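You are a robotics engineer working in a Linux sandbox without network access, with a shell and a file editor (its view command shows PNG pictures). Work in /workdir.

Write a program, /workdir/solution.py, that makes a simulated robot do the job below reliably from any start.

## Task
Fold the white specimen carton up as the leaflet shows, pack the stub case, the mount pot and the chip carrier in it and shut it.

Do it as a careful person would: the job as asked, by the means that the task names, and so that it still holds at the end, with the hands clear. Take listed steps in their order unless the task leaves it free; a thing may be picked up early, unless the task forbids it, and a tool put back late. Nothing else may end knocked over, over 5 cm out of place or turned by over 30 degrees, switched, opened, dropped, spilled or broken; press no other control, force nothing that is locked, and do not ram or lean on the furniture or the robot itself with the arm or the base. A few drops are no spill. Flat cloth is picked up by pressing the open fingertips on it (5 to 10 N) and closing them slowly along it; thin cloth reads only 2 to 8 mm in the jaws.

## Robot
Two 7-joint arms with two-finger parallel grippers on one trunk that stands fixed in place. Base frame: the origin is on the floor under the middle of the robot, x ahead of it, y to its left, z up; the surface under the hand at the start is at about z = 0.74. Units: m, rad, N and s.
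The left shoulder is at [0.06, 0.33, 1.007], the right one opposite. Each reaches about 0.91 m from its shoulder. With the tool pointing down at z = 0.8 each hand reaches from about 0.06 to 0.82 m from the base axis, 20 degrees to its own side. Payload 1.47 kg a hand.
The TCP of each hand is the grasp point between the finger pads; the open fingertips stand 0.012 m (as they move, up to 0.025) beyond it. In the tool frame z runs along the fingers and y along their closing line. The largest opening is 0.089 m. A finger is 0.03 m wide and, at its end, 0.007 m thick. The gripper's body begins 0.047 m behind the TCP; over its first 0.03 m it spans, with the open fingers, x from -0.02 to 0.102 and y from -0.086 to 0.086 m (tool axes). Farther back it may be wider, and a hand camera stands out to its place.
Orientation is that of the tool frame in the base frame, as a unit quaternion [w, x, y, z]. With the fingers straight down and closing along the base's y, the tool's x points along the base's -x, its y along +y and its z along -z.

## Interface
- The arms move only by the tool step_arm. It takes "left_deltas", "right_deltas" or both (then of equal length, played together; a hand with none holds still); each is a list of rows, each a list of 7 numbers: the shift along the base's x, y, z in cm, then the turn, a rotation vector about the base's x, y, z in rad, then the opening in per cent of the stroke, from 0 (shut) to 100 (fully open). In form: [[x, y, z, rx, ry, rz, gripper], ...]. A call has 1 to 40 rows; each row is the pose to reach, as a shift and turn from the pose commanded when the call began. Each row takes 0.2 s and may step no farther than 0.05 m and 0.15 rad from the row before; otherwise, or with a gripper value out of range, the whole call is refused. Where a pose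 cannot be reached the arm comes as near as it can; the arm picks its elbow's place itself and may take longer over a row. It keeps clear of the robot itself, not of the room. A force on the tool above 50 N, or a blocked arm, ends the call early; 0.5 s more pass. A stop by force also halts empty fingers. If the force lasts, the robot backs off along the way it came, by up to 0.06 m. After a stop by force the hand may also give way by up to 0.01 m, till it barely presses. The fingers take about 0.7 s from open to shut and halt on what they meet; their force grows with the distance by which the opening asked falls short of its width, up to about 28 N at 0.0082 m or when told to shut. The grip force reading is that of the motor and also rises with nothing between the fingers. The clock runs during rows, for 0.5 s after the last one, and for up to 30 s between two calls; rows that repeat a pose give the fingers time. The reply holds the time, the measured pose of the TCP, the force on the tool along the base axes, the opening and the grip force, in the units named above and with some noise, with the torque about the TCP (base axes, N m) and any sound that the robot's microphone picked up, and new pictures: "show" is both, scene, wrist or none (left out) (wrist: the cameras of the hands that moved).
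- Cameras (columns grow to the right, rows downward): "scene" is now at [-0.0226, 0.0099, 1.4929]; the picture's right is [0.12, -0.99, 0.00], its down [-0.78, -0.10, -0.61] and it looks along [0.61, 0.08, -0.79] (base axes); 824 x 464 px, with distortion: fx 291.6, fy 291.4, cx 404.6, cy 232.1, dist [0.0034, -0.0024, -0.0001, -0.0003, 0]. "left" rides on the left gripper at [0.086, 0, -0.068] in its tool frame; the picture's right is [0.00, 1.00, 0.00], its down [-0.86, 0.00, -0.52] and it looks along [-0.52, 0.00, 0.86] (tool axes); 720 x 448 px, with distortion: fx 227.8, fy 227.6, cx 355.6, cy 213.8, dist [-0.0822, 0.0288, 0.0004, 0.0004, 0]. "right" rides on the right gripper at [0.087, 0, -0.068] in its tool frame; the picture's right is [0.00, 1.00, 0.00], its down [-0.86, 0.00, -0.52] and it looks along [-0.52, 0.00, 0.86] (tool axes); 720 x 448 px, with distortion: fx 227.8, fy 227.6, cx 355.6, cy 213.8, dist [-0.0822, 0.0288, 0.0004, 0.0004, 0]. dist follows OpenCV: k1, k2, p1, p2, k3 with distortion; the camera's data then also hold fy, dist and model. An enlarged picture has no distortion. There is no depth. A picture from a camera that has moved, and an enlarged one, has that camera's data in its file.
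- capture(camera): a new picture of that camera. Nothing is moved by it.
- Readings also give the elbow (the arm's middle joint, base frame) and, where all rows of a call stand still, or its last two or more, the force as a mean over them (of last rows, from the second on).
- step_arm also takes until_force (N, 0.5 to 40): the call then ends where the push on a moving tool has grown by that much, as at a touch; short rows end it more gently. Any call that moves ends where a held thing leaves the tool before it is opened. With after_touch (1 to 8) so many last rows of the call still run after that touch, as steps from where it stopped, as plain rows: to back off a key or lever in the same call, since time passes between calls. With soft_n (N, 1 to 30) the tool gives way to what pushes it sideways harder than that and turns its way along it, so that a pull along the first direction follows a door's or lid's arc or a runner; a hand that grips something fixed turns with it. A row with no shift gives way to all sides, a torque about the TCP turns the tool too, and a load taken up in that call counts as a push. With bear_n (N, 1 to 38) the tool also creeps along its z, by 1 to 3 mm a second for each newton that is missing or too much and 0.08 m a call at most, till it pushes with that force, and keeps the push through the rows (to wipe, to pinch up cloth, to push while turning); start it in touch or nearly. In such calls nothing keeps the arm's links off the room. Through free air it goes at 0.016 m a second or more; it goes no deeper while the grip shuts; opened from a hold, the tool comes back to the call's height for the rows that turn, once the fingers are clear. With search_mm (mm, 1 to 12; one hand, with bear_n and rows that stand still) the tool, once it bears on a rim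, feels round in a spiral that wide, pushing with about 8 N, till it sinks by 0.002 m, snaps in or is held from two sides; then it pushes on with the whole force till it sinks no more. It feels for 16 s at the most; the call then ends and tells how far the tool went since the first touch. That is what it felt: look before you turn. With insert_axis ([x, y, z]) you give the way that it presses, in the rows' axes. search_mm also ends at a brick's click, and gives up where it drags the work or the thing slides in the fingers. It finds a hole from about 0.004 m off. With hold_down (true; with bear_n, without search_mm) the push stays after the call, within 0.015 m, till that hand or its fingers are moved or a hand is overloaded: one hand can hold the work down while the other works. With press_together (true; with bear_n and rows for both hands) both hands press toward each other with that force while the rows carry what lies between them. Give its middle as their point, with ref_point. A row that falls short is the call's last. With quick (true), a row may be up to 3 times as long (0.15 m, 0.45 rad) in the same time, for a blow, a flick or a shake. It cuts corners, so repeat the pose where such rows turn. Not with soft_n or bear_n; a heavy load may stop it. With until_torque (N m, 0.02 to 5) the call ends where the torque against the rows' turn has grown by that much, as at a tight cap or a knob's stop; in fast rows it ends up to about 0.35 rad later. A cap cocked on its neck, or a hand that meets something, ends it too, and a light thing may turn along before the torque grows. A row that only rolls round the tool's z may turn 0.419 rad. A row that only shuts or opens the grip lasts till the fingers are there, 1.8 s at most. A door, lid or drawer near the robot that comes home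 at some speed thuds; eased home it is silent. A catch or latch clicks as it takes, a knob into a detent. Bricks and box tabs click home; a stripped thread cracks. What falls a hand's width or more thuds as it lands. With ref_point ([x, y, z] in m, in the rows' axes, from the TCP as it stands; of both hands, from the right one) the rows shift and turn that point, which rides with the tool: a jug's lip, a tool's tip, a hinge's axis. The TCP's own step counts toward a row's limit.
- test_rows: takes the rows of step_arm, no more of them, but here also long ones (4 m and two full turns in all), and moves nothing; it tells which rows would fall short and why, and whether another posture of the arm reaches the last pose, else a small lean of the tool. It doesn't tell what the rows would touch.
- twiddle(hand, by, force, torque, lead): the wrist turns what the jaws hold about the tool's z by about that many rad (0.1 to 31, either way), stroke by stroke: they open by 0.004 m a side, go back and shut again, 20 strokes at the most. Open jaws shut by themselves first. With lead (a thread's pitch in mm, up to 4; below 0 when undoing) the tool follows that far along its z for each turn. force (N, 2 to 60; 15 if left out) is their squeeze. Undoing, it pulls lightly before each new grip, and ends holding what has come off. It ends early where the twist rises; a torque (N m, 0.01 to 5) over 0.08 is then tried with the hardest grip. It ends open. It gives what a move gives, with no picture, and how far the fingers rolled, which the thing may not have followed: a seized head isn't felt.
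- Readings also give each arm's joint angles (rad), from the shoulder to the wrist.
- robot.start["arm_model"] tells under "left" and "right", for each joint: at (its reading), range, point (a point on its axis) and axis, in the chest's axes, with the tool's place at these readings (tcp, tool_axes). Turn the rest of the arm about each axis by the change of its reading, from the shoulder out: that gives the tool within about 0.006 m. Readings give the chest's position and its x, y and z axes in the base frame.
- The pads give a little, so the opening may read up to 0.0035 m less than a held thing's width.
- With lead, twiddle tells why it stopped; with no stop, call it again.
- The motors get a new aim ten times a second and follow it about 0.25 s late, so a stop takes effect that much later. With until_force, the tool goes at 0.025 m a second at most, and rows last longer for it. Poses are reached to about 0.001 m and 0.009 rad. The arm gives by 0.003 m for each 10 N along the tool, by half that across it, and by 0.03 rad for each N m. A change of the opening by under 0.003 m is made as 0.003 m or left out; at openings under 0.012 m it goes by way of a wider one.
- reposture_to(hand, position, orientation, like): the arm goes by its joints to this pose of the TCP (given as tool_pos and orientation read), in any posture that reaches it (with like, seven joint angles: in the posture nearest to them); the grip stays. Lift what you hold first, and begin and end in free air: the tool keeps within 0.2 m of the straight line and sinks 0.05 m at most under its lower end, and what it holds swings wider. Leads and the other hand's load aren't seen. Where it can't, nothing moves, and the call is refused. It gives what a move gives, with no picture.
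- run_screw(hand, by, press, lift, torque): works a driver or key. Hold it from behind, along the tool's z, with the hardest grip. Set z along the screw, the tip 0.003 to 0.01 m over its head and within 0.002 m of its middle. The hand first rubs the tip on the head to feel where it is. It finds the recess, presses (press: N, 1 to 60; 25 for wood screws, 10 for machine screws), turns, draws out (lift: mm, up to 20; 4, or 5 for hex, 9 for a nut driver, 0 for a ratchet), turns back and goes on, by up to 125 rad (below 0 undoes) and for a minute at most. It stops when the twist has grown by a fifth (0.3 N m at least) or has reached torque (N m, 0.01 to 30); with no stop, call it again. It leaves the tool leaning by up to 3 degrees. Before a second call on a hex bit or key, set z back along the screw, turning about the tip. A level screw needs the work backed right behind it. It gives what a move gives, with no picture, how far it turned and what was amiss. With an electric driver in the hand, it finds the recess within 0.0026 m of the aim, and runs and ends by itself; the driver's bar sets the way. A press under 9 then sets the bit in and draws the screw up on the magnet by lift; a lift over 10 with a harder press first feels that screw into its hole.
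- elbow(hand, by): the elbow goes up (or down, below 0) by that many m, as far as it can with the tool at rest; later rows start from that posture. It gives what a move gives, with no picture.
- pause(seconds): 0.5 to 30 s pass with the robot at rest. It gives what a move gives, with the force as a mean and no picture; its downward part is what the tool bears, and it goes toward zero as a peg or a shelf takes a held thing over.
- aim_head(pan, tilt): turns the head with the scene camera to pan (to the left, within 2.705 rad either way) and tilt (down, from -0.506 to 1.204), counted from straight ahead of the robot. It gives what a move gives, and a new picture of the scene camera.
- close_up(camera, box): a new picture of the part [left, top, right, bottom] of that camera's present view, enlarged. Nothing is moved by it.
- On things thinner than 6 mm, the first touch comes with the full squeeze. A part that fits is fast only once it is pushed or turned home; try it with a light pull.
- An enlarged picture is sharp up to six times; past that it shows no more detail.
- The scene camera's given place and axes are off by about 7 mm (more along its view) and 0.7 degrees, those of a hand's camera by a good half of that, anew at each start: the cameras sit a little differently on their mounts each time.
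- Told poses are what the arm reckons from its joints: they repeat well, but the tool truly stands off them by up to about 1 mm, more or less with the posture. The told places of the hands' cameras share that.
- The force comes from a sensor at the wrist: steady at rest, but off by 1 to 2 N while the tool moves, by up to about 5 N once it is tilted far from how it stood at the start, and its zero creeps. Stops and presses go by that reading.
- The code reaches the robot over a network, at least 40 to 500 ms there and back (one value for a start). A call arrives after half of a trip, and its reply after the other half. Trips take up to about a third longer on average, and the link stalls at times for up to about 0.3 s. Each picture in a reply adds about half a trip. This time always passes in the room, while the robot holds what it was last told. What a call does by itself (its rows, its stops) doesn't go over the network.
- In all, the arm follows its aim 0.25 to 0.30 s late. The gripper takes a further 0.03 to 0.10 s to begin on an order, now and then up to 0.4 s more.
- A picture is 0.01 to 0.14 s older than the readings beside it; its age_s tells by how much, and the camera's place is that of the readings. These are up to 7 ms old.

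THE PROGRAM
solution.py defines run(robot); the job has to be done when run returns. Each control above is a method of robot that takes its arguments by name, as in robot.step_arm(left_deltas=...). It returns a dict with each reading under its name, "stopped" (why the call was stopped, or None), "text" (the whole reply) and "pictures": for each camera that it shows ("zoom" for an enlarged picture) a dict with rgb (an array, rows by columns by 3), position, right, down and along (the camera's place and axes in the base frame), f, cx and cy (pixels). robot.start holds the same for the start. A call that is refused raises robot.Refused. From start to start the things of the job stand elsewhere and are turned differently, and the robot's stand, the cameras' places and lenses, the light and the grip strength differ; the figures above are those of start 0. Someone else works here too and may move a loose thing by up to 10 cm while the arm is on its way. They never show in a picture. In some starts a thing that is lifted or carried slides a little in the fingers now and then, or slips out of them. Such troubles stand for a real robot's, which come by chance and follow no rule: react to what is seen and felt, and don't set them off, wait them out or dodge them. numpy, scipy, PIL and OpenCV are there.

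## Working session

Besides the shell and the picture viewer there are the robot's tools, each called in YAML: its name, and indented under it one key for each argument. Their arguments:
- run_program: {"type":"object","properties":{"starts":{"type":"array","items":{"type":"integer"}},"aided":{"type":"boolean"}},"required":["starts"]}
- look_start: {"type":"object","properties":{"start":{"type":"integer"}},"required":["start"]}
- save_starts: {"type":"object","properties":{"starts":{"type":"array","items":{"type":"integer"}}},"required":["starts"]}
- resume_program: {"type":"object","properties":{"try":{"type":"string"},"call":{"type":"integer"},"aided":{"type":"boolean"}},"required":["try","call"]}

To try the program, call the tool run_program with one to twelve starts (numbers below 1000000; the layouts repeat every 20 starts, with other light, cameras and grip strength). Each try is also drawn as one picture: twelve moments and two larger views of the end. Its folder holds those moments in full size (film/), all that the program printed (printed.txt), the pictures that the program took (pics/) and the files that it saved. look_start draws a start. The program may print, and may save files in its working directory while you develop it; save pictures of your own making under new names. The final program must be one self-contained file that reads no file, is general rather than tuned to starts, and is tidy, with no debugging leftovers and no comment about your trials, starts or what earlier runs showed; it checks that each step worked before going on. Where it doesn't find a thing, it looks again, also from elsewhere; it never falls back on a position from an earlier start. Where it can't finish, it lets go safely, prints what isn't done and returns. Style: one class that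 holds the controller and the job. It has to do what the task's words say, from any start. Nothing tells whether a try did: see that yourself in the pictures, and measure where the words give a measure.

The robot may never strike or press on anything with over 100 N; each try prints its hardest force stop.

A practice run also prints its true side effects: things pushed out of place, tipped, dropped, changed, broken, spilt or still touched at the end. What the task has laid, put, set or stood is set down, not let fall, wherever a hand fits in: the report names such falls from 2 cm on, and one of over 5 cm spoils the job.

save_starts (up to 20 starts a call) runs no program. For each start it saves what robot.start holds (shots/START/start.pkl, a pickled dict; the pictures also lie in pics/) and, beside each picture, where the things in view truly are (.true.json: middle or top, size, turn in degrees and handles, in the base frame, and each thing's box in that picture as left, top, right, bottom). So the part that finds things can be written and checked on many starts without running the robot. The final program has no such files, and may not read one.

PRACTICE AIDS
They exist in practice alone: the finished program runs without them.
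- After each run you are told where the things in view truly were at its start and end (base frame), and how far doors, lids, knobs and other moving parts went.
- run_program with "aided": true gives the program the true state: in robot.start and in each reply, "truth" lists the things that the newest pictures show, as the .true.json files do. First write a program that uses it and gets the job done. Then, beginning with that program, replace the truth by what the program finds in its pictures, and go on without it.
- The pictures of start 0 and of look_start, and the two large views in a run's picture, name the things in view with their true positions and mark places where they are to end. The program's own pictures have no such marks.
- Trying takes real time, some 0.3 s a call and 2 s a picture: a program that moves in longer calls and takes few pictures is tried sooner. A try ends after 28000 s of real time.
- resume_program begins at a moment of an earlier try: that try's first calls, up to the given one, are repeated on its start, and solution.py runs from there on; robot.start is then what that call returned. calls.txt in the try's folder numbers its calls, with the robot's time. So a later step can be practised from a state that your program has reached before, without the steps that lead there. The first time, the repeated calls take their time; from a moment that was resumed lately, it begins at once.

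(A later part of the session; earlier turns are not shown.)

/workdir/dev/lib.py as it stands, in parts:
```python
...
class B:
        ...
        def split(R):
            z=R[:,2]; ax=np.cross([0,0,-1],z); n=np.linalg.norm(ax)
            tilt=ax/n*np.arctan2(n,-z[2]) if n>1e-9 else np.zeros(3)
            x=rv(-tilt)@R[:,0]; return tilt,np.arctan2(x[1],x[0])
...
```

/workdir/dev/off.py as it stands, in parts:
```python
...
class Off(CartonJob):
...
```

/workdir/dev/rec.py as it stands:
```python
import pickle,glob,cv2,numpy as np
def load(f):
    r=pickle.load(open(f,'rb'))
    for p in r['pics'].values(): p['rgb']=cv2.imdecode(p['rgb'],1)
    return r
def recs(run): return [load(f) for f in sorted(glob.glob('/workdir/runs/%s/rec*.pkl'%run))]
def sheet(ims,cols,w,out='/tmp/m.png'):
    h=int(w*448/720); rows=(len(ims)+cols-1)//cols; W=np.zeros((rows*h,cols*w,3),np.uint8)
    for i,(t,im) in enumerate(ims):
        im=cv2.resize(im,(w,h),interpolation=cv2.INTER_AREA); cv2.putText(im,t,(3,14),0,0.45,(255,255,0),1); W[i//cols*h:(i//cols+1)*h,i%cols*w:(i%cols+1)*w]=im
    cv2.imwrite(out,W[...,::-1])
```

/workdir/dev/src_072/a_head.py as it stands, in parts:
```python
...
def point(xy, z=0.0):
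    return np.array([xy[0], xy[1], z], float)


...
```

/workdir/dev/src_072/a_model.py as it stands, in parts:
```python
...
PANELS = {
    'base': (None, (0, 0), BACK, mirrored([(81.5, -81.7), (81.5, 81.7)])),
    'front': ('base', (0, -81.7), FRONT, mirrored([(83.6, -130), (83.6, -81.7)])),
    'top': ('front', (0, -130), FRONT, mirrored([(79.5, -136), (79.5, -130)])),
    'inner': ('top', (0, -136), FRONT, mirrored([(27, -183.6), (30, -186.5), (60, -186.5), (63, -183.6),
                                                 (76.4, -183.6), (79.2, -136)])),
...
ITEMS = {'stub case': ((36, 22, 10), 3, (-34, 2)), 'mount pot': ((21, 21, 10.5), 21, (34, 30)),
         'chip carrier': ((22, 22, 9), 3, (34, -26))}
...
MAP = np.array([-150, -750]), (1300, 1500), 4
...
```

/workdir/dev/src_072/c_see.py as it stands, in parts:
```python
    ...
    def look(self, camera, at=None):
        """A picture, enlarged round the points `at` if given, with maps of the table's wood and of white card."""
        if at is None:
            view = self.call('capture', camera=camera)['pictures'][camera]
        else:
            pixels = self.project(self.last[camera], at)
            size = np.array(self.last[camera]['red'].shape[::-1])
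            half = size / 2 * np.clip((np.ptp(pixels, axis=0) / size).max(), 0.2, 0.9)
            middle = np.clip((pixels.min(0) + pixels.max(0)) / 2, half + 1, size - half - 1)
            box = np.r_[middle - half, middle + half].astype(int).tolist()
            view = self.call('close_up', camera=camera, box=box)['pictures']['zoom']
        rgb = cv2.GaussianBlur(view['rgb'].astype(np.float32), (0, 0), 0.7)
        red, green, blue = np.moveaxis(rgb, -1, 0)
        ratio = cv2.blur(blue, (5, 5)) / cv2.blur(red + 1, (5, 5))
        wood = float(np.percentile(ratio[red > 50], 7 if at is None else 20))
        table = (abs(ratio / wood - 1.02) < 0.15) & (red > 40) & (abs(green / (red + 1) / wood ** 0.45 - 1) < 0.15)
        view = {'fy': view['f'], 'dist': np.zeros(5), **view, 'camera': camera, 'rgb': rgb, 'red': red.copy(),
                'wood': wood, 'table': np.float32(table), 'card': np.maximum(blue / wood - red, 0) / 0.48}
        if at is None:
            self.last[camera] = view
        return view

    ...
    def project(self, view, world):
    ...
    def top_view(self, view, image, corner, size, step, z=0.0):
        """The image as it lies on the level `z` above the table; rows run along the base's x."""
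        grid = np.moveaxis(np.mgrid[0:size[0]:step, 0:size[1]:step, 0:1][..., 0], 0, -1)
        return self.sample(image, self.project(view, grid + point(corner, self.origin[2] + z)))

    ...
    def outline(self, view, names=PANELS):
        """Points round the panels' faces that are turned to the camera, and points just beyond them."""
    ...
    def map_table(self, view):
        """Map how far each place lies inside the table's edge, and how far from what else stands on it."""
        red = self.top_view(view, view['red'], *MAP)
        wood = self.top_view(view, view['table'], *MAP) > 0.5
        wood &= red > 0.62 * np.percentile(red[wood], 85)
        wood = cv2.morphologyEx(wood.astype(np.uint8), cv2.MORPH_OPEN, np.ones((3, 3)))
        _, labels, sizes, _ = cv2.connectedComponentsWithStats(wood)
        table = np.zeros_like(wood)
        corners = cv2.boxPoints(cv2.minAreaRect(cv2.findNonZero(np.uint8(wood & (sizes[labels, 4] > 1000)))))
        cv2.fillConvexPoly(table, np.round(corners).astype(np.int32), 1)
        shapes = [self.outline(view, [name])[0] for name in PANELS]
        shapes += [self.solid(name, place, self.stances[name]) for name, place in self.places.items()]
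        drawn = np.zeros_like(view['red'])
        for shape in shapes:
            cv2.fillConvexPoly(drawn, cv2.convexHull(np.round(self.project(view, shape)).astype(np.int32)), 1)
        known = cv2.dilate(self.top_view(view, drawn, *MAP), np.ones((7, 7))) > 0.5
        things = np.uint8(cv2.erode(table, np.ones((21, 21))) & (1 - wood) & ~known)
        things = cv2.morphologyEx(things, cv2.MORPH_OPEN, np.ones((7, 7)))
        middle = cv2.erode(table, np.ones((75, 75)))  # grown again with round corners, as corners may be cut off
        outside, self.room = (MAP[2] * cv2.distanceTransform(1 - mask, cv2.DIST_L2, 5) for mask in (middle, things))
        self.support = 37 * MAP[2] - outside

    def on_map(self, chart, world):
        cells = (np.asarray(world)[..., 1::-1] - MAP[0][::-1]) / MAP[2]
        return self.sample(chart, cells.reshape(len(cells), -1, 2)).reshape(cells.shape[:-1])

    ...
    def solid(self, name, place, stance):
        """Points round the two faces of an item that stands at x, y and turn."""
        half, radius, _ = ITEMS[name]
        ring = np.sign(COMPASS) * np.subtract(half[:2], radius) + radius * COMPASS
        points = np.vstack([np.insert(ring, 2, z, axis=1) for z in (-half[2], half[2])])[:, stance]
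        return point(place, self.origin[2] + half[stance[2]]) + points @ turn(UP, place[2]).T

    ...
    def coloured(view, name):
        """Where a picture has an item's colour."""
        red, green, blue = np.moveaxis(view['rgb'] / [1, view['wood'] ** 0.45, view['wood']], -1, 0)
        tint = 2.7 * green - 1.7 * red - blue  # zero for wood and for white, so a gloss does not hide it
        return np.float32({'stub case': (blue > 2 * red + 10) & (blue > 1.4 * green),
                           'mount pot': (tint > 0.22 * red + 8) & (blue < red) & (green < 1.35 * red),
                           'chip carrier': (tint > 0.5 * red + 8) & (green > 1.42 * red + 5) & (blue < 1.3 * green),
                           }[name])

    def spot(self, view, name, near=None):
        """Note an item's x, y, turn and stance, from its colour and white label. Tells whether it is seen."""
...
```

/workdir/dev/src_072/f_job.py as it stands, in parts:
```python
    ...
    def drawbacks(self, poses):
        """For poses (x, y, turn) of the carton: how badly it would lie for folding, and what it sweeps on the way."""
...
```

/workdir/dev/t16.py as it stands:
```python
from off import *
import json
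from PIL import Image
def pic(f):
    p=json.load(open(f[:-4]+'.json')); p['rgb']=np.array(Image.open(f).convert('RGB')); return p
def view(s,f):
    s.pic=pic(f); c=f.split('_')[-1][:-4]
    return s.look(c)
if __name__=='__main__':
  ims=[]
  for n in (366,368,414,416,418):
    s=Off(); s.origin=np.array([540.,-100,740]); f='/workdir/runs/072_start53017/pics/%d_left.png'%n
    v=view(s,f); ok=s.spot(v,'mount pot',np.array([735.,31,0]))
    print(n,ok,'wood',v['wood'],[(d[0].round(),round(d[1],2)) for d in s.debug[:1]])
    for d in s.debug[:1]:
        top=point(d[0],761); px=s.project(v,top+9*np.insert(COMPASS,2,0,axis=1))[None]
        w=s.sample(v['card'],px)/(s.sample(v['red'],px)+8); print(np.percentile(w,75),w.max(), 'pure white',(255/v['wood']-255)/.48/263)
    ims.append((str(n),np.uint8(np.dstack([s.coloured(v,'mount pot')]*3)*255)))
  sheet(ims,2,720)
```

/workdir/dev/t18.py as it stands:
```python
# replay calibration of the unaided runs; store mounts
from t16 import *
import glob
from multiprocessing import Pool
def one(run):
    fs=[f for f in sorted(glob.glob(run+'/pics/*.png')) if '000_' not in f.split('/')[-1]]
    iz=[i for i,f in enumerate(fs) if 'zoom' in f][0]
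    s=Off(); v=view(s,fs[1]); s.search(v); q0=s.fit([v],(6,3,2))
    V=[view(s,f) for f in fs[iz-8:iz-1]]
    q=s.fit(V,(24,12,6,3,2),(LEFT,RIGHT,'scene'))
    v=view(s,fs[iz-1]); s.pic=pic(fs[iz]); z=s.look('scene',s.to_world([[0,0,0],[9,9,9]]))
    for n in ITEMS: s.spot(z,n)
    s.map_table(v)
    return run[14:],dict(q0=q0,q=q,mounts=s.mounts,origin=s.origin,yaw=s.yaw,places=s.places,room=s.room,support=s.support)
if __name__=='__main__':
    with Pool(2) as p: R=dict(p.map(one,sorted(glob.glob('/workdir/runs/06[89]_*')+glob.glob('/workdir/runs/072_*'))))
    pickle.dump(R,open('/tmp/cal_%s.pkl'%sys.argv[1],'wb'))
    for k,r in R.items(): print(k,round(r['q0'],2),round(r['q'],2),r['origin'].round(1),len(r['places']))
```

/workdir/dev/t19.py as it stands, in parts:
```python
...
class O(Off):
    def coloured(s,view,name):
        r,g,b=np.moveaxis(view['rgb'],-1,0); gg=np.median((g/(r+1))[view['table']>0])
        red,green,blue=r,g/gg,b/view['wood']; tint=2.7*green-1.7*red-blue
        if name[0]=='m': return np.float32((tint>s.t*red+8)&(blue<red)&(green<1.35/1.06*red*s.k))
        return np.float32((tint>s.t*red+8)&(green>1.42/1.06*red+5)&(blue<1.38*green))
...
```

```bash
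cd /workdir; python3 - <<'E'
p='src/c_see.py'; s=open(p).read()
old=s[s.index("        ratio = cv2.blur(blue, (5, 5))"):s.index("        if at is None:\n            self.last[camera] = view")]
new='''        greenness, blueness = (cv2.blur(part, (5, 5)) / cv2.blur(red + 1, (5, 5)) for part in (green, blue))
        wood_blue = float(np.percentile(blueness[red > 50], 7 if at is None else 20))
        table = (abs(blueness / wood_blue - 1.02) < 0.15) & (red > 40)
        wood_green = float(np.median(greenness[table]))
        view = {'fy': view['f'], 'dist': np.zeros(5), **view, 'camera': camera, 'rgb': rgb, 'red': red.copy(),
                'wood': (1, wood_green, wood_blue), 'card': np.maximum(blue / wood_blue - red, 0) / 0.48,
                'table': np.float32(table & (abs(greenness / wood_green - 1) < 0.08))}
'''
s=s.replace(old,new)
s=s.replace("view['rgb'] / [1, view['wood'] ** 0.45, view['wood']]","view['rgb'] / view['wood']")
s=s.replace("(blue > 2 * red + 10) & (blue > 1.4 * green)","(blue > 2 * red + 10) & (blue > 1.48 * green)")
s=s.replace("(tint > 0.22 * red + 8) & (blue < red) & (green < 1.35 * red)","(tint > 0.12 * red + 8) & (blue < red) & (green < 1.27 * red)")
s=s.replace("(tint > 0.5 * red + 8) & (green > 1.42 * red + 5) & (blue < 1.3 * green)","(tint > 0.3 * red + 8) & (green > 1.34 * red + 5) & (blue < 1.4 * green)")
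s=s.replace('"""Where a picture has an item\'s colour."""','"""Where a picture has an item\'s colour, judged against the table\'s wood."""')
open(p,'w').write(s)
E
diff dev/src_072/c_see.py src/c_see.py; cd dev; python3 t18.py new | awk '{print $2,$3,$NF}' | sort | uniq -c; python3 - <<'E'
import pickle,numpy as np
from rec import *
A=pickle.load(open('/tmp/cal_old.pkl','rb')); B=pickle.load(open('/tmp/cal_new.pkl','rb')); ims=[]
for k in A:
    a,b=A[k],B[k]; sl=np.s_[(200+150)//4:(800+150)//4,(750-400)//4:(750+400)//4]
    ds=np.abs(np.clip(a['support'],-20,40)-np.clip(b['support'],-20,40))[sl]; dr=np.abs(np.minimum(a['room'],30)-np.minimum(b['room'],30))[sl]
    print(k,np.abs(a['origin']-b['origin']).max().round(2),'places',max(np.abs(a['places'][n]-b['places'][n])[:2].max() for n in a['places']).round(1),'support',ds.max().round(1),'room',dr.max().round(1),(dr>8).sum())
    im=np.dstack([(a['room']==0)*200+(a['support']>0)*55,(b['room']==0)*200+(b['support']>0)*55,(b['room']==0)*200+(b['support']>0)*55]).astype(np.uint8)[::-1,::-1]; ims.append((k,im))
sheet(ims,6,250)
E
```

```text
16,18c16,19
<         ratio = cv2.blur(blue, (5, 5)) / cv2.blur(red + 1, (5, 5))
<         wood = float(np.percentile(ratio[red > 50], 7 if at is None else 20))
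<         table = (abs(ratio / wood - 1.02) < 0.15) & (red > 40) & (abs(green / (red + 1) / wood ** 0.45 - 1) < 0.15)
---
>         greenness, blueness = (cv2.blur(part, (5, 5)) / cv2.blur(red + 1, (5, 5)) for part in (green, blue))
>         wood_blue = float(np.percentile(blueness[red > 50], 7 if at is None else 20))
>         table = (abs(blueness / wood_blue - 1.02) < 0.15) & (red > 40)
>         wood_green = float(np.median(greenness[table]))
20c21,22
<                 'wood': wood, 'table': np.float32(table), 'card': np.maximum(blue / wood - red, 0) / 0.48}
---
>                 'wood': (1, wood_green, wood_blue), 'card': np.maximum(blue / wood_blue - red, 0) / 0.48,
>                 'table': np.float32(table & (abs(greenness / wood_green - 1) < 0.08))}
247,248c249,250
<         """Where a picture has an item's colour."""
<         red, green, blue = np.moveaxis(view['rgb'] / [1, view['wood'] ** 0.45, view['wood']], -1, 0)
---
>         """Where a picture has an item's colour, judged against the table's wood."""
>         red, green, blue = np.moveaxis(view['rgb'] / view['wood'], -1, 0)
250,252c252,254
<         return np.float32({'stub case': (blue > 2 * red + 10) & (blue > 1.4 * green),
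<                            'mount pot': (tint > 0.22 * red + 8) & (blue < red) & (green < 1.35 * red),
<                            'chip carrier': (tint > 0.5 * red + 8) & (green > 1.42 * red + 5) & (blue < 1.3 * green),
---
>         return np.float32({'stub case': (blue > 2 * red + 10) & (blue > 1.48 * green),
>                            'mount pot': (tint > 0.12 * red + 8) & (blue < red) & (green < 1.27 * red),
>                            'chip carrier': (tint > 0.3 * red + 8) & (green > 1.34 * red + 5) & (blue < 1.4 * green),
      1 0.98 1.0 3
      1 1.0 0.99 3
     28 1.0 1.0 3
068_start100 0.0 places 0.1 support 0.0 room 0.0 0
068_start1068 0.0 places 0.1 support 0.0 room 0.0 0
068_start1189 0.0 places 0.1 support 0.0 room 0.0 0
068_start221 0.0 places 0.1 support 0.0 room 0.0 0
068_start342 0.0 places 0.1 support 0.0 room 4.0 0
068_start463 0.0 places 0.0 support 0.0 room 0.0 0
068_start584 0.0 places 0.3 support 0.0 room 4.0 0
068_start705 0.0 places 0.1 support 0.0 room 0.0 0
068_start826 0.0 places 0.0 support 0.0 room 0.0 0
068_start947 0.0 places 0.1 support 0.0 room 0.0 0
069_start10878 0.0 places 0.1 support 0.0 room 0.0 0
069_start11999 0.0 places 0.0 support 0.0 room 0.0 0
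069_start2010 0.0 places 0.1 support 0.0 room 0.0 0
069_start3131 0.0 places 0.1 support 0.0 room 0.0 0
069_start4252 0.0 places 0.1 support 0.0 room 3.2 0
069_start5373 0.0 places 0.1 support 0.0 room 0.0 0
069_start6494 0.0 places 0.1 support 0.0 room 4.0 0
069_start7515 0.0 places 0.1 support 0.0 room 8.0 0
069_start8636 0.0 places 0.1 support 0.0 room 0.0 0
069_start9757 0.0 places 0.3 support 0.0 room 0.0 0
072_start108019 0.0 places 0.1 support 0.0 room 8.0 0
072_start119014 0.0 places 0.0 support 0.0 room 0.0 0
072_start20012 0.0 places 0.1 support 0.0 room 1.6 0
072_start31008 0.0 places 0.1 support 0.0 room 0.0 0
072_start42013 0.0 places 0.2 support 0.0 room 0.0 0
072_start53017 0.0 places 0.1 support 0.0 room 4.0 0
072_start64000 0.0 places 0.3 support 0.0 room 0.0 0
072_start75004 0.0 places 0.1 support 0.0 room 0.0 0
072_start86010 0.0 places 0.1 support 0.0 room 0.0 0
072_start97011 0.0 places 0.1 support 0.0 room 4.0 0
```

View /tmp/m.png

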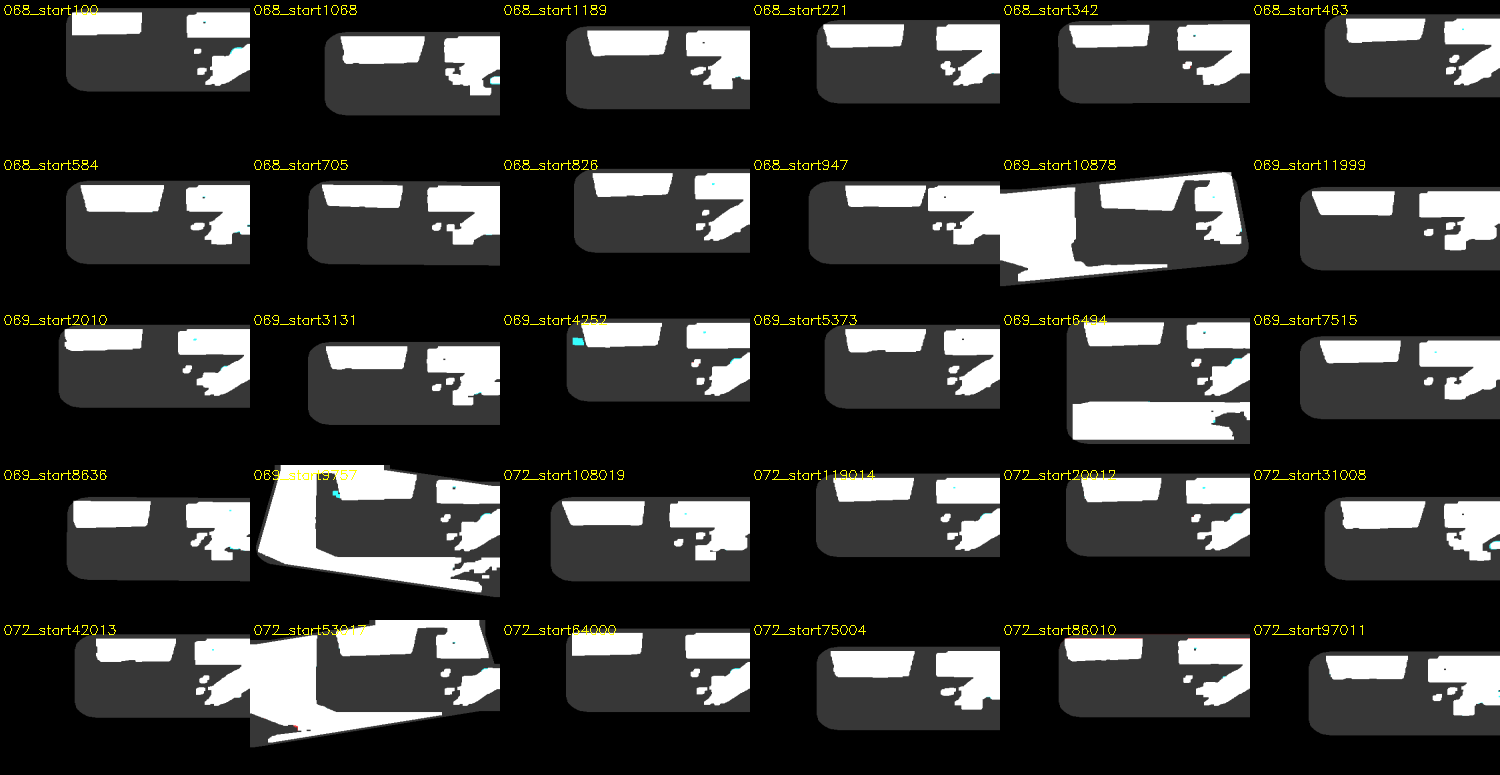

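```bash
cd /workdir/dev; cat > t20.py <<'E'
from t16 import *
import glob
CAL=pickle.load(open('/tmp/cal_new.pkl','rb')); ims=[]
for k in ('069_start10878','069_start6494','069_start9757','072_start53017'):
    fs=[f for f in sorted(glob.glob('/workdir/runs/'+k+'/pics/*.png'))]; iz=[i for i,f in enumerate(fs) if 'zoom' in f][0]
    s=Off(); c=CAL[k]; s.mounts,s.origin,s.yaw,s.places=c['mounts'],c['origin'],c['yaw'],c['places']
    v=view(s,fs[iz-1]); red=s.top_view(v,v['red'],*MAP); w0=s.top_view(v,v['table'],*MAP)>0.5
    p=np.percentile(red[w0],85); wood=w0&(red>0.62*p); wood=cv2.morphologyEx(wood.astype(np.uint8),cv2.MORPH_OPEN,np.ones((3,3)))
    n,labels,sizes,_=cv2.connectedComponentsWithStats(wood)
    top=s.top_view(v,v['rgb'],*MAP)
    print(k,v['wood'],p,[(sizes[i,4].item(),(np.median(top[labels==i],axis=0)/v['wood']/p).round(2)) for i in range(1,n) if sizes[i,4]>500])
    ims+=[(k,top.astype(np.uint8)[::-1,::-1].copy()),('',np.dstack([w0*120+wood*135]*3).astype(np.uint8)[::-1,::-1].copy())]
sheet(ims,4,400)
E
python3 t20.py
```

```text
069_start10878 (1, 0.831611692905426, 0.6186279654502869) 135.08339 [(1186, array([0.71, 0.77, 0.84])), (21492, array([0.96, 0.95, 0.97]))]
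069_start6494 (1, 0.8511255979537964, 0.5672338604927063) 182.13617 [(1664, array([0.64, 0.66, 0.75])), (24023, array([0.97, 0.94, 0.97]))]
069_start9757 (1, 0.9020279049873352, 0.6773016452789307) 196.20941 [(1866, array([0.67, 0.69, 0.78])), (1003, array([0.66, 0.69, 0.76])), (23545, array([0.97, 0.93, 0.96]))]
072_start53017 (1, 0.8659256100654602, 0.5929182767868042) 178.56268 [(2649, array([0.7 , 0.73, 0.82])), (23331, array([0.96, 0.93, 0.97]))]
```

View /tmp/m.png

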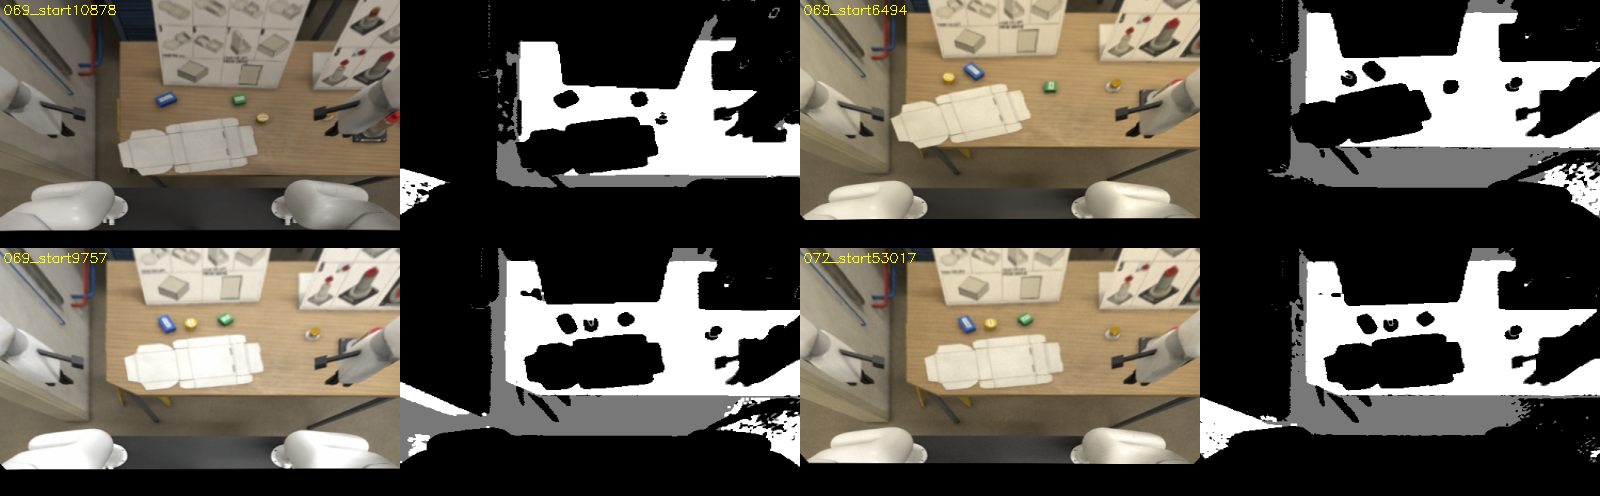

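```bash
cd /workdir; python3 - <<'E'
p='src/c_see.py'; s=open(p).read()
old=s[s.index("        table = (abs(blueness"):s.index("        if at is None:\n            self.last[camera] = view")]
new='''        wood_green = float(np.median(greenness[(abs(blueness / wood_blue - 1) < 0.05) & (red > 50)]))
        table = (abs(blueness / wood_blue - 1.02) < 0.15) & (abs(greenness / wood_green - 1) < 0.1) & (red > 40)
        view = {'fy': view['f'], 'dist': np.zeros(5), **view, 'camera': camera, 'rgb': rgb, 'red': red.copy(),
                'wood': (1, wood_green, wood_blue), 'table': np.float32(table),
                'card': np.maximum(blue / wood_blue - red, 0) / 0.48}
'''
s=s.replace(old,new); open(p,'w').write(s)
E
cd dev; sed -i "s|gg=np.median((g/(r+1))\[view\['table'\]>0\])|gg=view['wood'][1]|; s|b/view\['wood'\];|b/view['wood'][2];|" t19.py; python3 t19.py 1 'mount pot' 'chip carrier' 2>&1 | tail -9
cat > t21.py <<'E'
from t16 import *
import glob
CAL=pickle.load(open('/tmp/cal_new.pkl','rb')); ims=[]
for k in CAL:
    fs=[f for f in sorted(glob.glob('/workdir/runs/'+k+'/pics/*.png'))]; iz=[i for i,f in enumerate(fs) if 'zoom' in f][0]
    s=Off(); c=CAL[k]; s.mounts,s.origin,s.yaw,s.places=c['mounts'],c['origin'],c['yaw'],c['places']
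    v=view(s,fs[iz-1]); red=s.top_view(v,v['red'],*MAP); w0=s.top_view(v,v['table'],*MAP)>0.5
    p=np.percentile(red[w0],85); out=[]; im=np.zeros(red.shape)
    for t in (0.62,0.7,0.76,0.82):
        wood=w0&(red>t*p); wood=cv2.morphologyEx(wood.astype(np.uint8),cv2.MORPH_OPEN,np.ones((3,3))); im+=wood*63
        n,labels,sizes,_=cv2.connectedComponentsWithStats(wood); o=np.argsort(-sizes[1:,4])+1
        cs=cv2.boxPoints(cv2.minAreaRect(cv2.findNonZero(np.uint8(labels==o[0]))))[:,::-1]*4+MAP[0]
        out.append('%s %5d'%(cs[np.argmax(cs[:,1]-cs[:,0])].round().astype(int),sizes[o[1],4] if n>2 else 0))
    print('%-16s'%k,' | '.join(out)); ims.append((k,np.dstack([im]*3).astype(np.uint8)[::-1,::-1].copy()))
sheet(ims,6,250)
E
python3 t21.py
```

```text
('chip carrier', False) 87 (0.1, 0.2, 0.3, 0.4, 0.5, 0.7, 1.0, 1.3)
 miss [0 0 0 0 0 0 1 6] rms [1.46 1.46 1.46 1.46 1.46 1.44 1.26 1.23] max [3.71 3.71 3.71 3.71 3.71 3.71 3.42 3.39]
('chip carrier', True) 39 (0.1, 0.2, 0.3, 0.4, 0.5, 0.7, 1.0, 1.3)
 miss [0 0 0 0 0 0 0 0] rms [1.6  1.6  1.6  1.6  1.6  1.6  1.53 1.55] max [2.97 2.97 2.97 2.97 2.97 2.97 2.79 2.68]
('mount pot', False) 82 (0.0, 0.04, 0.08, 0.12, 0.16, 0.22, 0.3, 0.4)
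 miss [3 0 0 0 0 0 1 8] rms [1.72 1.66 1.63 1.61 1.58 1.6  1.61 1.61] max [2.86 2.53 2.58 2.51 2.5  2.72 2.88 2.67]
('mount pot', True) 37 (0.0, 0.04, 0.08, 0.12, 0.16, 0.22, 0.3, 0.4)
 miss [7 0 0 0 0 0 0 1] rms [1.28 1.21 1.23 1.23 1.22 1.26 1.3  1.35] max [2.34 2.35 2.46 2.42 2.19 2.26 2.26 2.68]
068_start100     [378 354]   409 | [382 350]    62 | [382 350]    41 | [382 350]    34
068_start1068    [ -79 -407]  7187 | [ -81 -350]  6985 | [ -80 -370]  6787 | [ -79 -386]  5366
068_start1189    [230 354]    55 | [229 349]    43 | [229 349]    37 | [234 350]    36
068_start221     [278 350]   700 | [278 350]   682 | [282 350]   675 | [282 346]   621
068_start342     [277 397]    66 | [282 398]    57 | [282 398]   581 | [282 394]   549
068_start463     [330 302]     9 | [334 298]     9 | [334 298]     9 | [334 294]     0
068_start584     [230 354]   589 | [230 350]   114 | [230 350]    92 | [234 350]    37
068_start705     [232 409]    43 | [231 401]    39 | [230 398]    31 | [230 394]   629
068_start826     [326 306]   179 | [330 298]     9 | [330 294]     9 | [330 294]     9
068_start947     [230 398]   238 | [230 398]   229 | [236 401]   229 | [234 394]   220
069_start10878   [222 302]  1186 | [230 298]   727 | [230 298]    57 | [234 294]    53
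069_start11999   [178 450]    27 | [182 446]    27 | [182 446]    18 | [178 443]   665
069_start2010    [326 398]   455 | [333 401]   223 | [330 394]   205 | [330 394]    66
069_start3131    [182 402]    42 | [182 398]    36 | [181 397]    36 | [186 398]    36
069_start4252    [378 350]   891 | [378 350]     9 | [378 350]     9 | [382 346]   823
069_start5373    [318 302]     9 | [330 298]     9 | [330 298]     9 | [330 298]     9
069_start6494    [383 353]  1664 | [378 350]    12 | [378 350]    12 | [382 346]   916
069_start7515    [230 450]    72 | [233 453]    64 | [230 446]    55 | [234 446]    50
069_start8636    [184 355]   859 | [174 350]   859 | [183 353]   859 | [183 352]   371
069_start9757    [374 354]  1866 | [380 352]    16 | [378 350]    16 | [378 346]    16
072_start108019  [170 446]    41 | [183 448]    36 | [183 447]    27 | [183 445]    52
072_start119014  [374 354]     9 | [378 350]     9 | [382 350]     9 | [382 350]   883
072_start20012   [378 354]   138 | [382 350]    15 | [382 350]    15 | [382 350]   831
072_start31008   [ -83 -347]  7271 | [ -83 -353]  7108 | [ -82 -363]  6953 | [ -82 -369]  5515
072_start42013   [326 302]     9 | [330 298]     9 | [330 294]     9 | [330 294]     9
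072_start53017   [374 350]  2649 | [378 350]   901 | [382 346]    48 | [382 346]    15
072_start64000   [374 354]    49 | [382 354]    37 | [382 350]    37 | [382 350]    23
072_start75004   [222 350]    27 | [230 350]    27 | [230 350]   920 | [230 342]  1780
072_start86010   [330 398]   359 | [330 398]   243 | [330 394]   228 | [334 394]   182
072_start97011   [178 398]    32 | [182 398]    32 | [182 394]    21 | [182 394]   910
```

View /tmp/m.png

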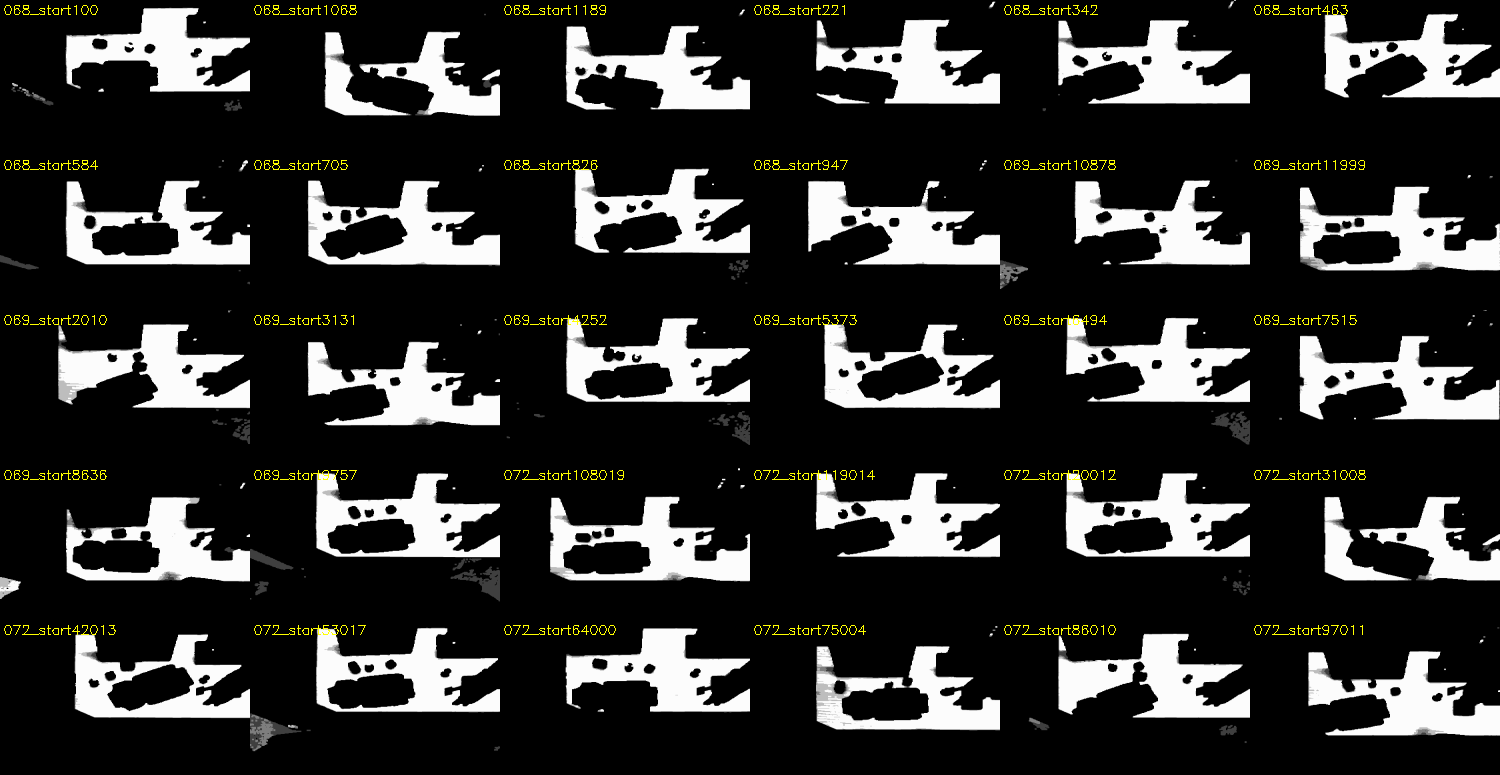

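```bash
cd /workdir; python3 - <<'E'
p='src/c_see.py'; s=open(p).read()
old=s[s.index("        red = self.top_view(view, view['red'], *MAP)\n"):s.index("        things = cv2.morphologyEx(things")]
new='''        shapes = [self.outline(view, [name])[0] for name in PANELS]
        shapes += [self.solid(name, place, self.stances[name]) for name, place in self.places.items()]
        drawn = np.zeros_like(view['red'])
        for shape in shapes:
            cv2.fillConvexPoly(drawn, cv2.convexHull(np.round(self.project(view, shape)).astype(np.int32)), 1)
        known = cv2.dilate(self.top_view(view, drawn, *MAP), np.ones((7, 7))) > 0.5
        light = self.top_view(view, view['red'], *MAP) * (self.top_view(view, view['table'], *MAP) > 0.5)
        light /= np.percentile(light[light > 0], 85)
        wood, lit = (cv2.morphologyEx(np.uint8(light > low), cv2.MORPH_OPEN, np.ones((3, 3))) for low in (0.62, 0.72))
        _, labels = cv2.connectedComponents(lit | known)
        lit &= labels == np.bincount(labels[known]).argmax()
        table = np.zeros_like(wood)
        cv2.fillConvexPoly(table, np.round(cv2.boxPoints(cv2.minAreaRect(cv2.findNonZero(lit)))).astype(np.int32), 1)
        things = np.uint8(cv2.erode(table, np.ones((21, 21))) & (1 - wood) & ~known)
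'''
s=s.replace(old,new).replace("tint > 0.12 * red + 8","tint > 0.14 * red + 8"); open(p,'w').write(s)
E
cd dev; python3 t18.py new | awk '{print $2,$3,$NF}' | sort | uniq -c; cat > t22.py <<'E'
from off import *
A=pickle.load(open('/tmp/cal_old.pkl','rb')); B=pickle.load(open('/tmp/cal_new.pkl','rb')); ims=[]
poses = np.mgrid[330:561:5, -170:-15:8, -9:10:3].reshape(3, -1).T.astype(float)
for k in sorted(A,key=lambda k:int(k.split('start')[1])%20):
    a,b=A[k],B[k]; out=[]
    for c in (a,b):
        s=Off(); s.mounts,s.origin,s.yaw,s.places,s.room,s.support=[c[x] for x in('mounts','origin','yaw','places','room','support')]
        costs=s.drawbacks(np.vstack([poses,np.r_[s.origin[:2],s.yaw]])); out.append('%s %.1f now %.1f'%(poses[costs[:-1].argmin()],costs.min(),costs[-1]))
    print('%-16s'%k,int(k.split('start')[1])%20,' | '.join(out))
    im=np.dstack([(a['room']==0)*200+(a['support']>0)*55,(b['room']==0)*200+(b['support']>0)*55,(b['room']==0)*200+(b['support']>0)*55]).astype(np.uint8)[::-1,::-1]; ims.append((k,im))
sheet(ims,6,250)
E
python3 t22.py
```

```text
      1 0.98 1.0 3
      1 1.0 0.99 3
     28 1.0 1.0 3
068_start100     0 [495. -98.   3.] 0.7 now 10.2 | [495. -98.   3.] 1.1 now 10.6
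072_start64000   0 [490. -98.   3.] 0.7 now 10.7 | [495. -98.   3.] 1.1 now 10.7
068_start221     1 [440. -98.   0.] 0.0 now 43.7 | [440. -98.   0.] 0.0 now 45.5
068_start342     2 [440. -82.   0.] 0.0 now 64.4 | [440. -82.   0.] 0.0 now 65.1
068_start463     3 [445. -66.   3.] 0.6 now 77.6 | [450. -66.   3.] 0.6 now 78.9
068_start584     4 [ 400. -114.    0.] 0.1 now 15.0 | [ 400. -114.    0.] 0.1 now 14.9
072_start75004   4 [395. -98.   0.] 0.1 now 14.4 | [395. -98.   0.] 0.1 now 14.3
068_start705     5 [430. -98.   0.] 0.0 now 31.7 | [430. -98.   0.] 0.0 now 31.7
068_start826     6 [480. -98.   0.] 0.1 now 14.8 | [485. -98.   0.] 0.1 now 15.2
068_start947     7 [395. -74.   3.] 0.3 now 94.6 | [395. -74.   3.] 0.3 now 94.6
068_start1068    8 [360. -98.   3.] 0.9 now 50.4 | [360. -98.   3.] 0.9 now 50.1
072_start31008   8 [360. -98.   3.] 0.9 now 49.9 | [360. -98.   3.] 0.9 now 49.8
068_start1189    9 [ 385. -138.    3.] 1.8 now 23.0 | [345. -98.   3.] 1.8 now 23.9
069_start2010    10 [440. -98.   3.] 0.5 now 68.1 | [445. -98.   3.] 0.5 now 69.4
072_start86010   10 [445. -98.   3.] 0.5 now 69.1 | [445. -98.   3.] 0.5 now 69.1
069_start3131    11 [360. -74.   0.] 0.9 now 78.6 | [360. -74.   0.] 0.9 now 79.9
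072_start97011   11 [360. -74.   0.] 0.9 now 79.0 | [360. -74.   0.] 0.9 now 80.6
069_start4252    12 [495. -98.   3.] 0.7 now 17.9 | [495. -98.   3.] 0.7 now 17.9
072_start20012   12 [495. -98.   3.] 0.7 now 16.3 | [495. -98.   3.] 1.1 now 20.3
069_start5373    13 [ 475. -114.    0.] 0.1 now 47.4 | [ 485. -114.    3.] 0.2 now 47.4
072_start42013   13 [ 480. -114.    0.] 0.1 now 46.8 | [ 485. -114.    3.] 0.2 now 46.8
069_start6494    14 [520. -90.  -6.] 2.8 now 62.8 | [495. -98.   3.] 0.7 now 73.4
072_start119014  14 [490. -98.   3.] 0.7 now 71.8 | [495. -98.   3.] 0.7 now 73.8
069_start7515    15 [ 405. -106.    0.] 0.1 now 22.7 | [ 405. -106.    0.] 0.1 now 22.7
069_start8636    16 [370. -74.   0.] 0.6 now 5.1 | [370. -74.   0.] 0.6 now 5.1
069_start9757    17 [520. -98.   0.] 0.8 now 3.5 | [495. -98.   3.] 0.7 now 3.5
072_start53017   17 [520. -98.   0.] 0.8 now 3.7 | [495. -98.   3.] 0.7 now 3.7
069_start10878   18 [395. -66.   3.] 0.3 now 11.9 | [395. -66.   3.] 0.3 now 19.8
069_start11999   19 [395. -98.   3.] 0.2 now 17.2 | [395. -98.   3.] 0.2 now 17.2
072_start108019  19 [ 400. -106.    3.] 0.3 now 17.6 | [ 400. -106.    3.] 0.3 now 17.6
```

View /tmp/m.png

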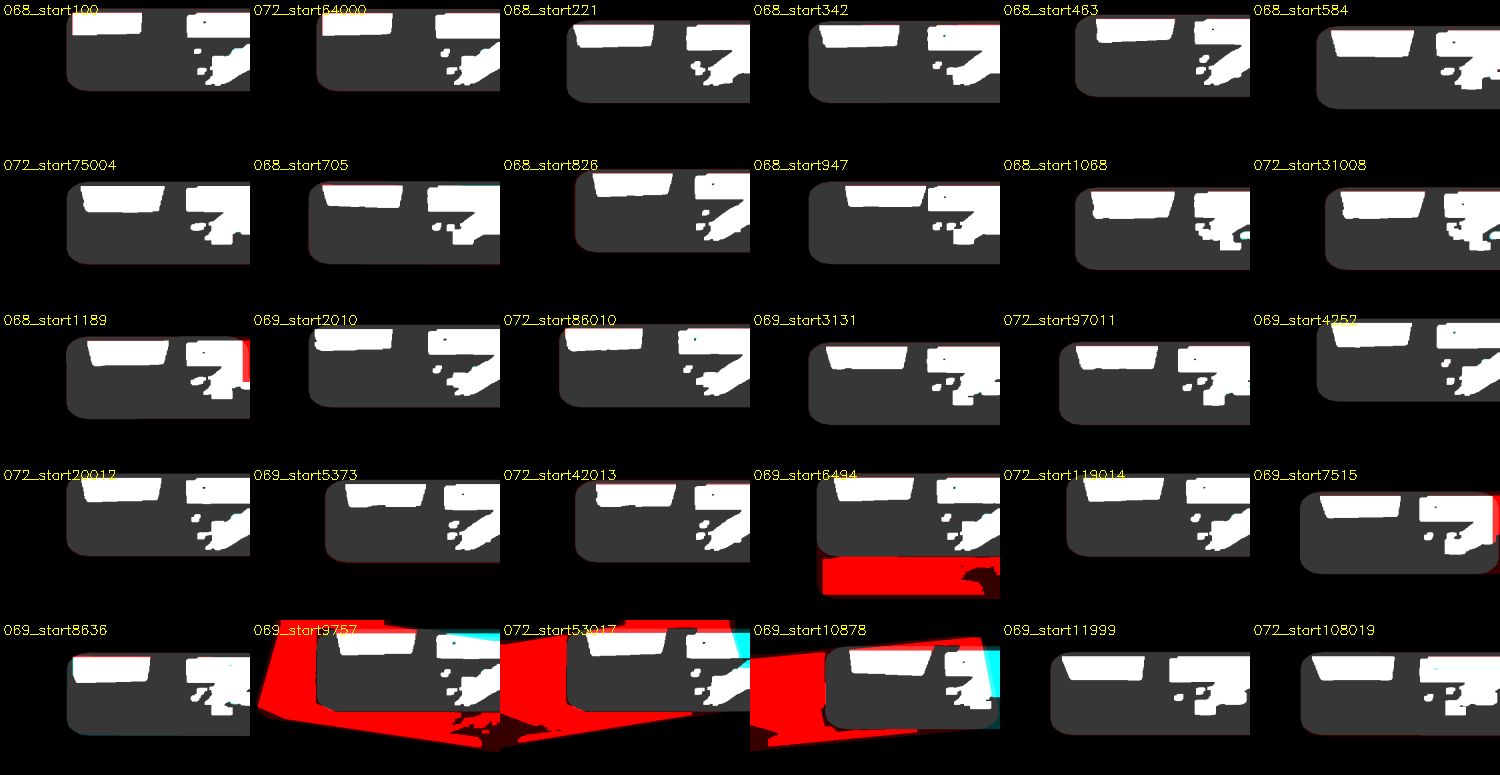

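```bash
cd /workdir/dev; cat > t23.py <<'E'
from t16 import *
import t16,t18,glob,json
from multiprocessing import Pool
CAL=pickle.load(open('/tmp/cal_new.pkl','rb')); pic0=t16.pic
def one(arg):
    run,seed=arg; c=CAL[run]; n=int(run.split('start')[1]); rng=np.random.default_rng(n*10+seed); n%=20
    P={k:(rng.uniform(.94,1.06,3)*rng.uniform(.8,1.15),rng.uniform(0,5),rng.uniform(.1,.9)) if seed else (np.ones(3),0,.1) for k in('left','right','scene')}; P['zoom']=P['scene']
    def pic(f,raw=False):
        p=pic0(f); g,nz,bl=P[f.split('_')[-1][:-4]]
        if not raw: p['rgb']=np.uint8(np.clip(cv2.GaussianBlur(p['rgb']*g,(0,0),bl)+rng.normal(0,nz,p['rgb'].shape)+.5,0,255))
        return p
    t16.pic=t18.pic=pic; bad=[]; tag=lambda k:'%s g%s n%.1f b%.1f'%(k,P[k][0].round(2),P[k][1],P[k][2])
    r=t18.one('/workdir/runs/'+run)[1]; sl=np.s_[(200+150)//4:(650+150)//4,(750-300)//4:(750+400)//4]
    ds=np.abs(np.clip(r['support'],-20,40)-np.clip(c['support'],-20,40))[sl].max(); dr=(np.abs(np.minimum(r['room'],30)-np.minimum(c['room'],30))[sl]>15).sum()
    if r['q0']<.8 or r['q']<.93 or np.abs(r['origin']-c['origin']).max()>1 or len(r['places'])<3 or ds>9 or dr>20:
        bad.append('%s/%d cal q %.2f %.2f d %.1f %s ds %.0f dr %d %s'%(run,seed,r['q0'],r['q'],np.abs(r['origin']-c['origin']).max(),[x[:4] for x in ITEMS if x not in r['places']],ds,dr,tag('scene')))
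    T={t['name']:np.r_[1000*np.array(t['centre'][:2]),t['yaw']] for cam in('scene','left','right') for t in json.load(open('/workdir/shots/%d/pics/000_%s.true.json'%(n,cam)))['things'] if t['name'] in ITEMS}
    count=0
    for f in sorted(glob.glob('/workdir/runs/'+run+'/pics/*.png')):
        k=int(f.split('/')[-1][:3]); cam=f.split('_')[-1][:-4]
        if cam in('scene','zoom') or k<300: continue
        s=Off(); s.mounts=c['mounts']; s.origin=c['origin']; s.pic=pic(f,True); v0=s.look(cam); v=None
        for name in T:
            if np.linalg.norm(s.project(v0,point(T[name],760))-[355,200])>90 or not s.spot(v0,name,T[name]): continue
            p0=s.places[name]
            if np.linalg.norm((p0-T[name])[:2])>10: continue
            v=v or view(s,f); count+=1; ok=s.spot(v,name,T[name])
            if not ok or np.linalg.norm((s.places[name]-p0)[:2])>2: bad.append('%s/%d %d %s %s %s fit %.1f'%(run,seed,k,name,ok,tag(cam),min([d[1] for d in s.debug],default=-1)))
    return count,bad
if __name__=='__main__':
    with Pool(2) as p: R=p.map(one,list(product(CAL,map(int,sys.argv[1:]))))
    print(len(R),sum(r[0] for r in R)); print('\n'.join(sum([r[1] for r in R],[])))
E
time python3 t23.py 1 2 3 4 2>&1 | tail -60
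```

```text
120 764
068_start1189/2 cal q 1.00 1.00 d 0.0 ['moun'] ds 4 dr 352 scene g[1.04 1.06 1.12] n4.9 b0.7
068_start1189/3 367 mount pot True left g[0.88 0.83 0.87] n3.8 b0.4 fit 1.7
068_start705/2 cal q 1.00 1.00 d 0.0 ['moun'] ds 0 dr 243 scene g[0.88 0.88 0.85] n4.8 b0.3
068_start826/4 371 mount pot False right g[1.11 1.17 1.04] n4.4 b0.9 fit 2.2
069_start11999/1 cal q 1.00 1.00 d 0.1 ['moun'] ds 0 dr 334 scene g[0.79 0.85 0.79] n3.9 b0.3
069_start11999/2 cal q 1.00 1.00 d 0.0 ['moun'] ds 0 dr 322 scene g[0.79 0.77 0.78] n4.0 b0.8
069_start5373/1 cal q 1.00 1.00 d 0.0 ['moun'] ds 4 dr 347 scene g[1.11 1.13 1.08] n4.7 b0.9
069_start8636/4 cal q 1.00 1.00 d 0.0 ['moun'] ds 0 dr 324 scene g[0.96 1.04 0.99] n3.9 b0.4
072_start42013/3 cal q 1.00 1.00 d 0.0 ['moun'] ds 0 dr 346 scene g[1.07 0.98 1.06] n4.9 b0.2
072_start53017/1 366 mount pot True left g[0.85 0.85 0.82] n5.0 b0.5 fit 2.1
072_start53017/1 416 mount pot True left g[0.85 0.85 0.82] n5.0 b0.5 fit 2.1
072_start64000/1 cal q 1.00 1.00 d 0.0 ['moun'] ds 4 dr 0 scene g[1.08 1.01 1.07] n4.2 b0.8
real	3m43.417s
user	6m37.358s
sys	0m10.851s
```

```bash
cd /workdir; python3 - <<'E'
p='src/c_see.py'; s=open(p).read()
s=s.replace("        tint = 2.7 * green - 1.7 * red - blue  # zero for wood and for white, so a gloss does not hide it\n",
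"        tint = cv2.blur(2.7 * green - 1.7 * red - blue, (3, 3))  # zero for wood and white, so gloss does not hide it\n")
s=s.replace("tint > 0.14 * red + 8","tint > 0.14 * red + 10")
open(p,'w').write(s)
E
cd dev; time python3 t23.py 0 1 2 3 4 2>&1 | tail -60
```

```text
150 955

real	4m45.392s
user	8m50.307s
sys	0m13.662s
```

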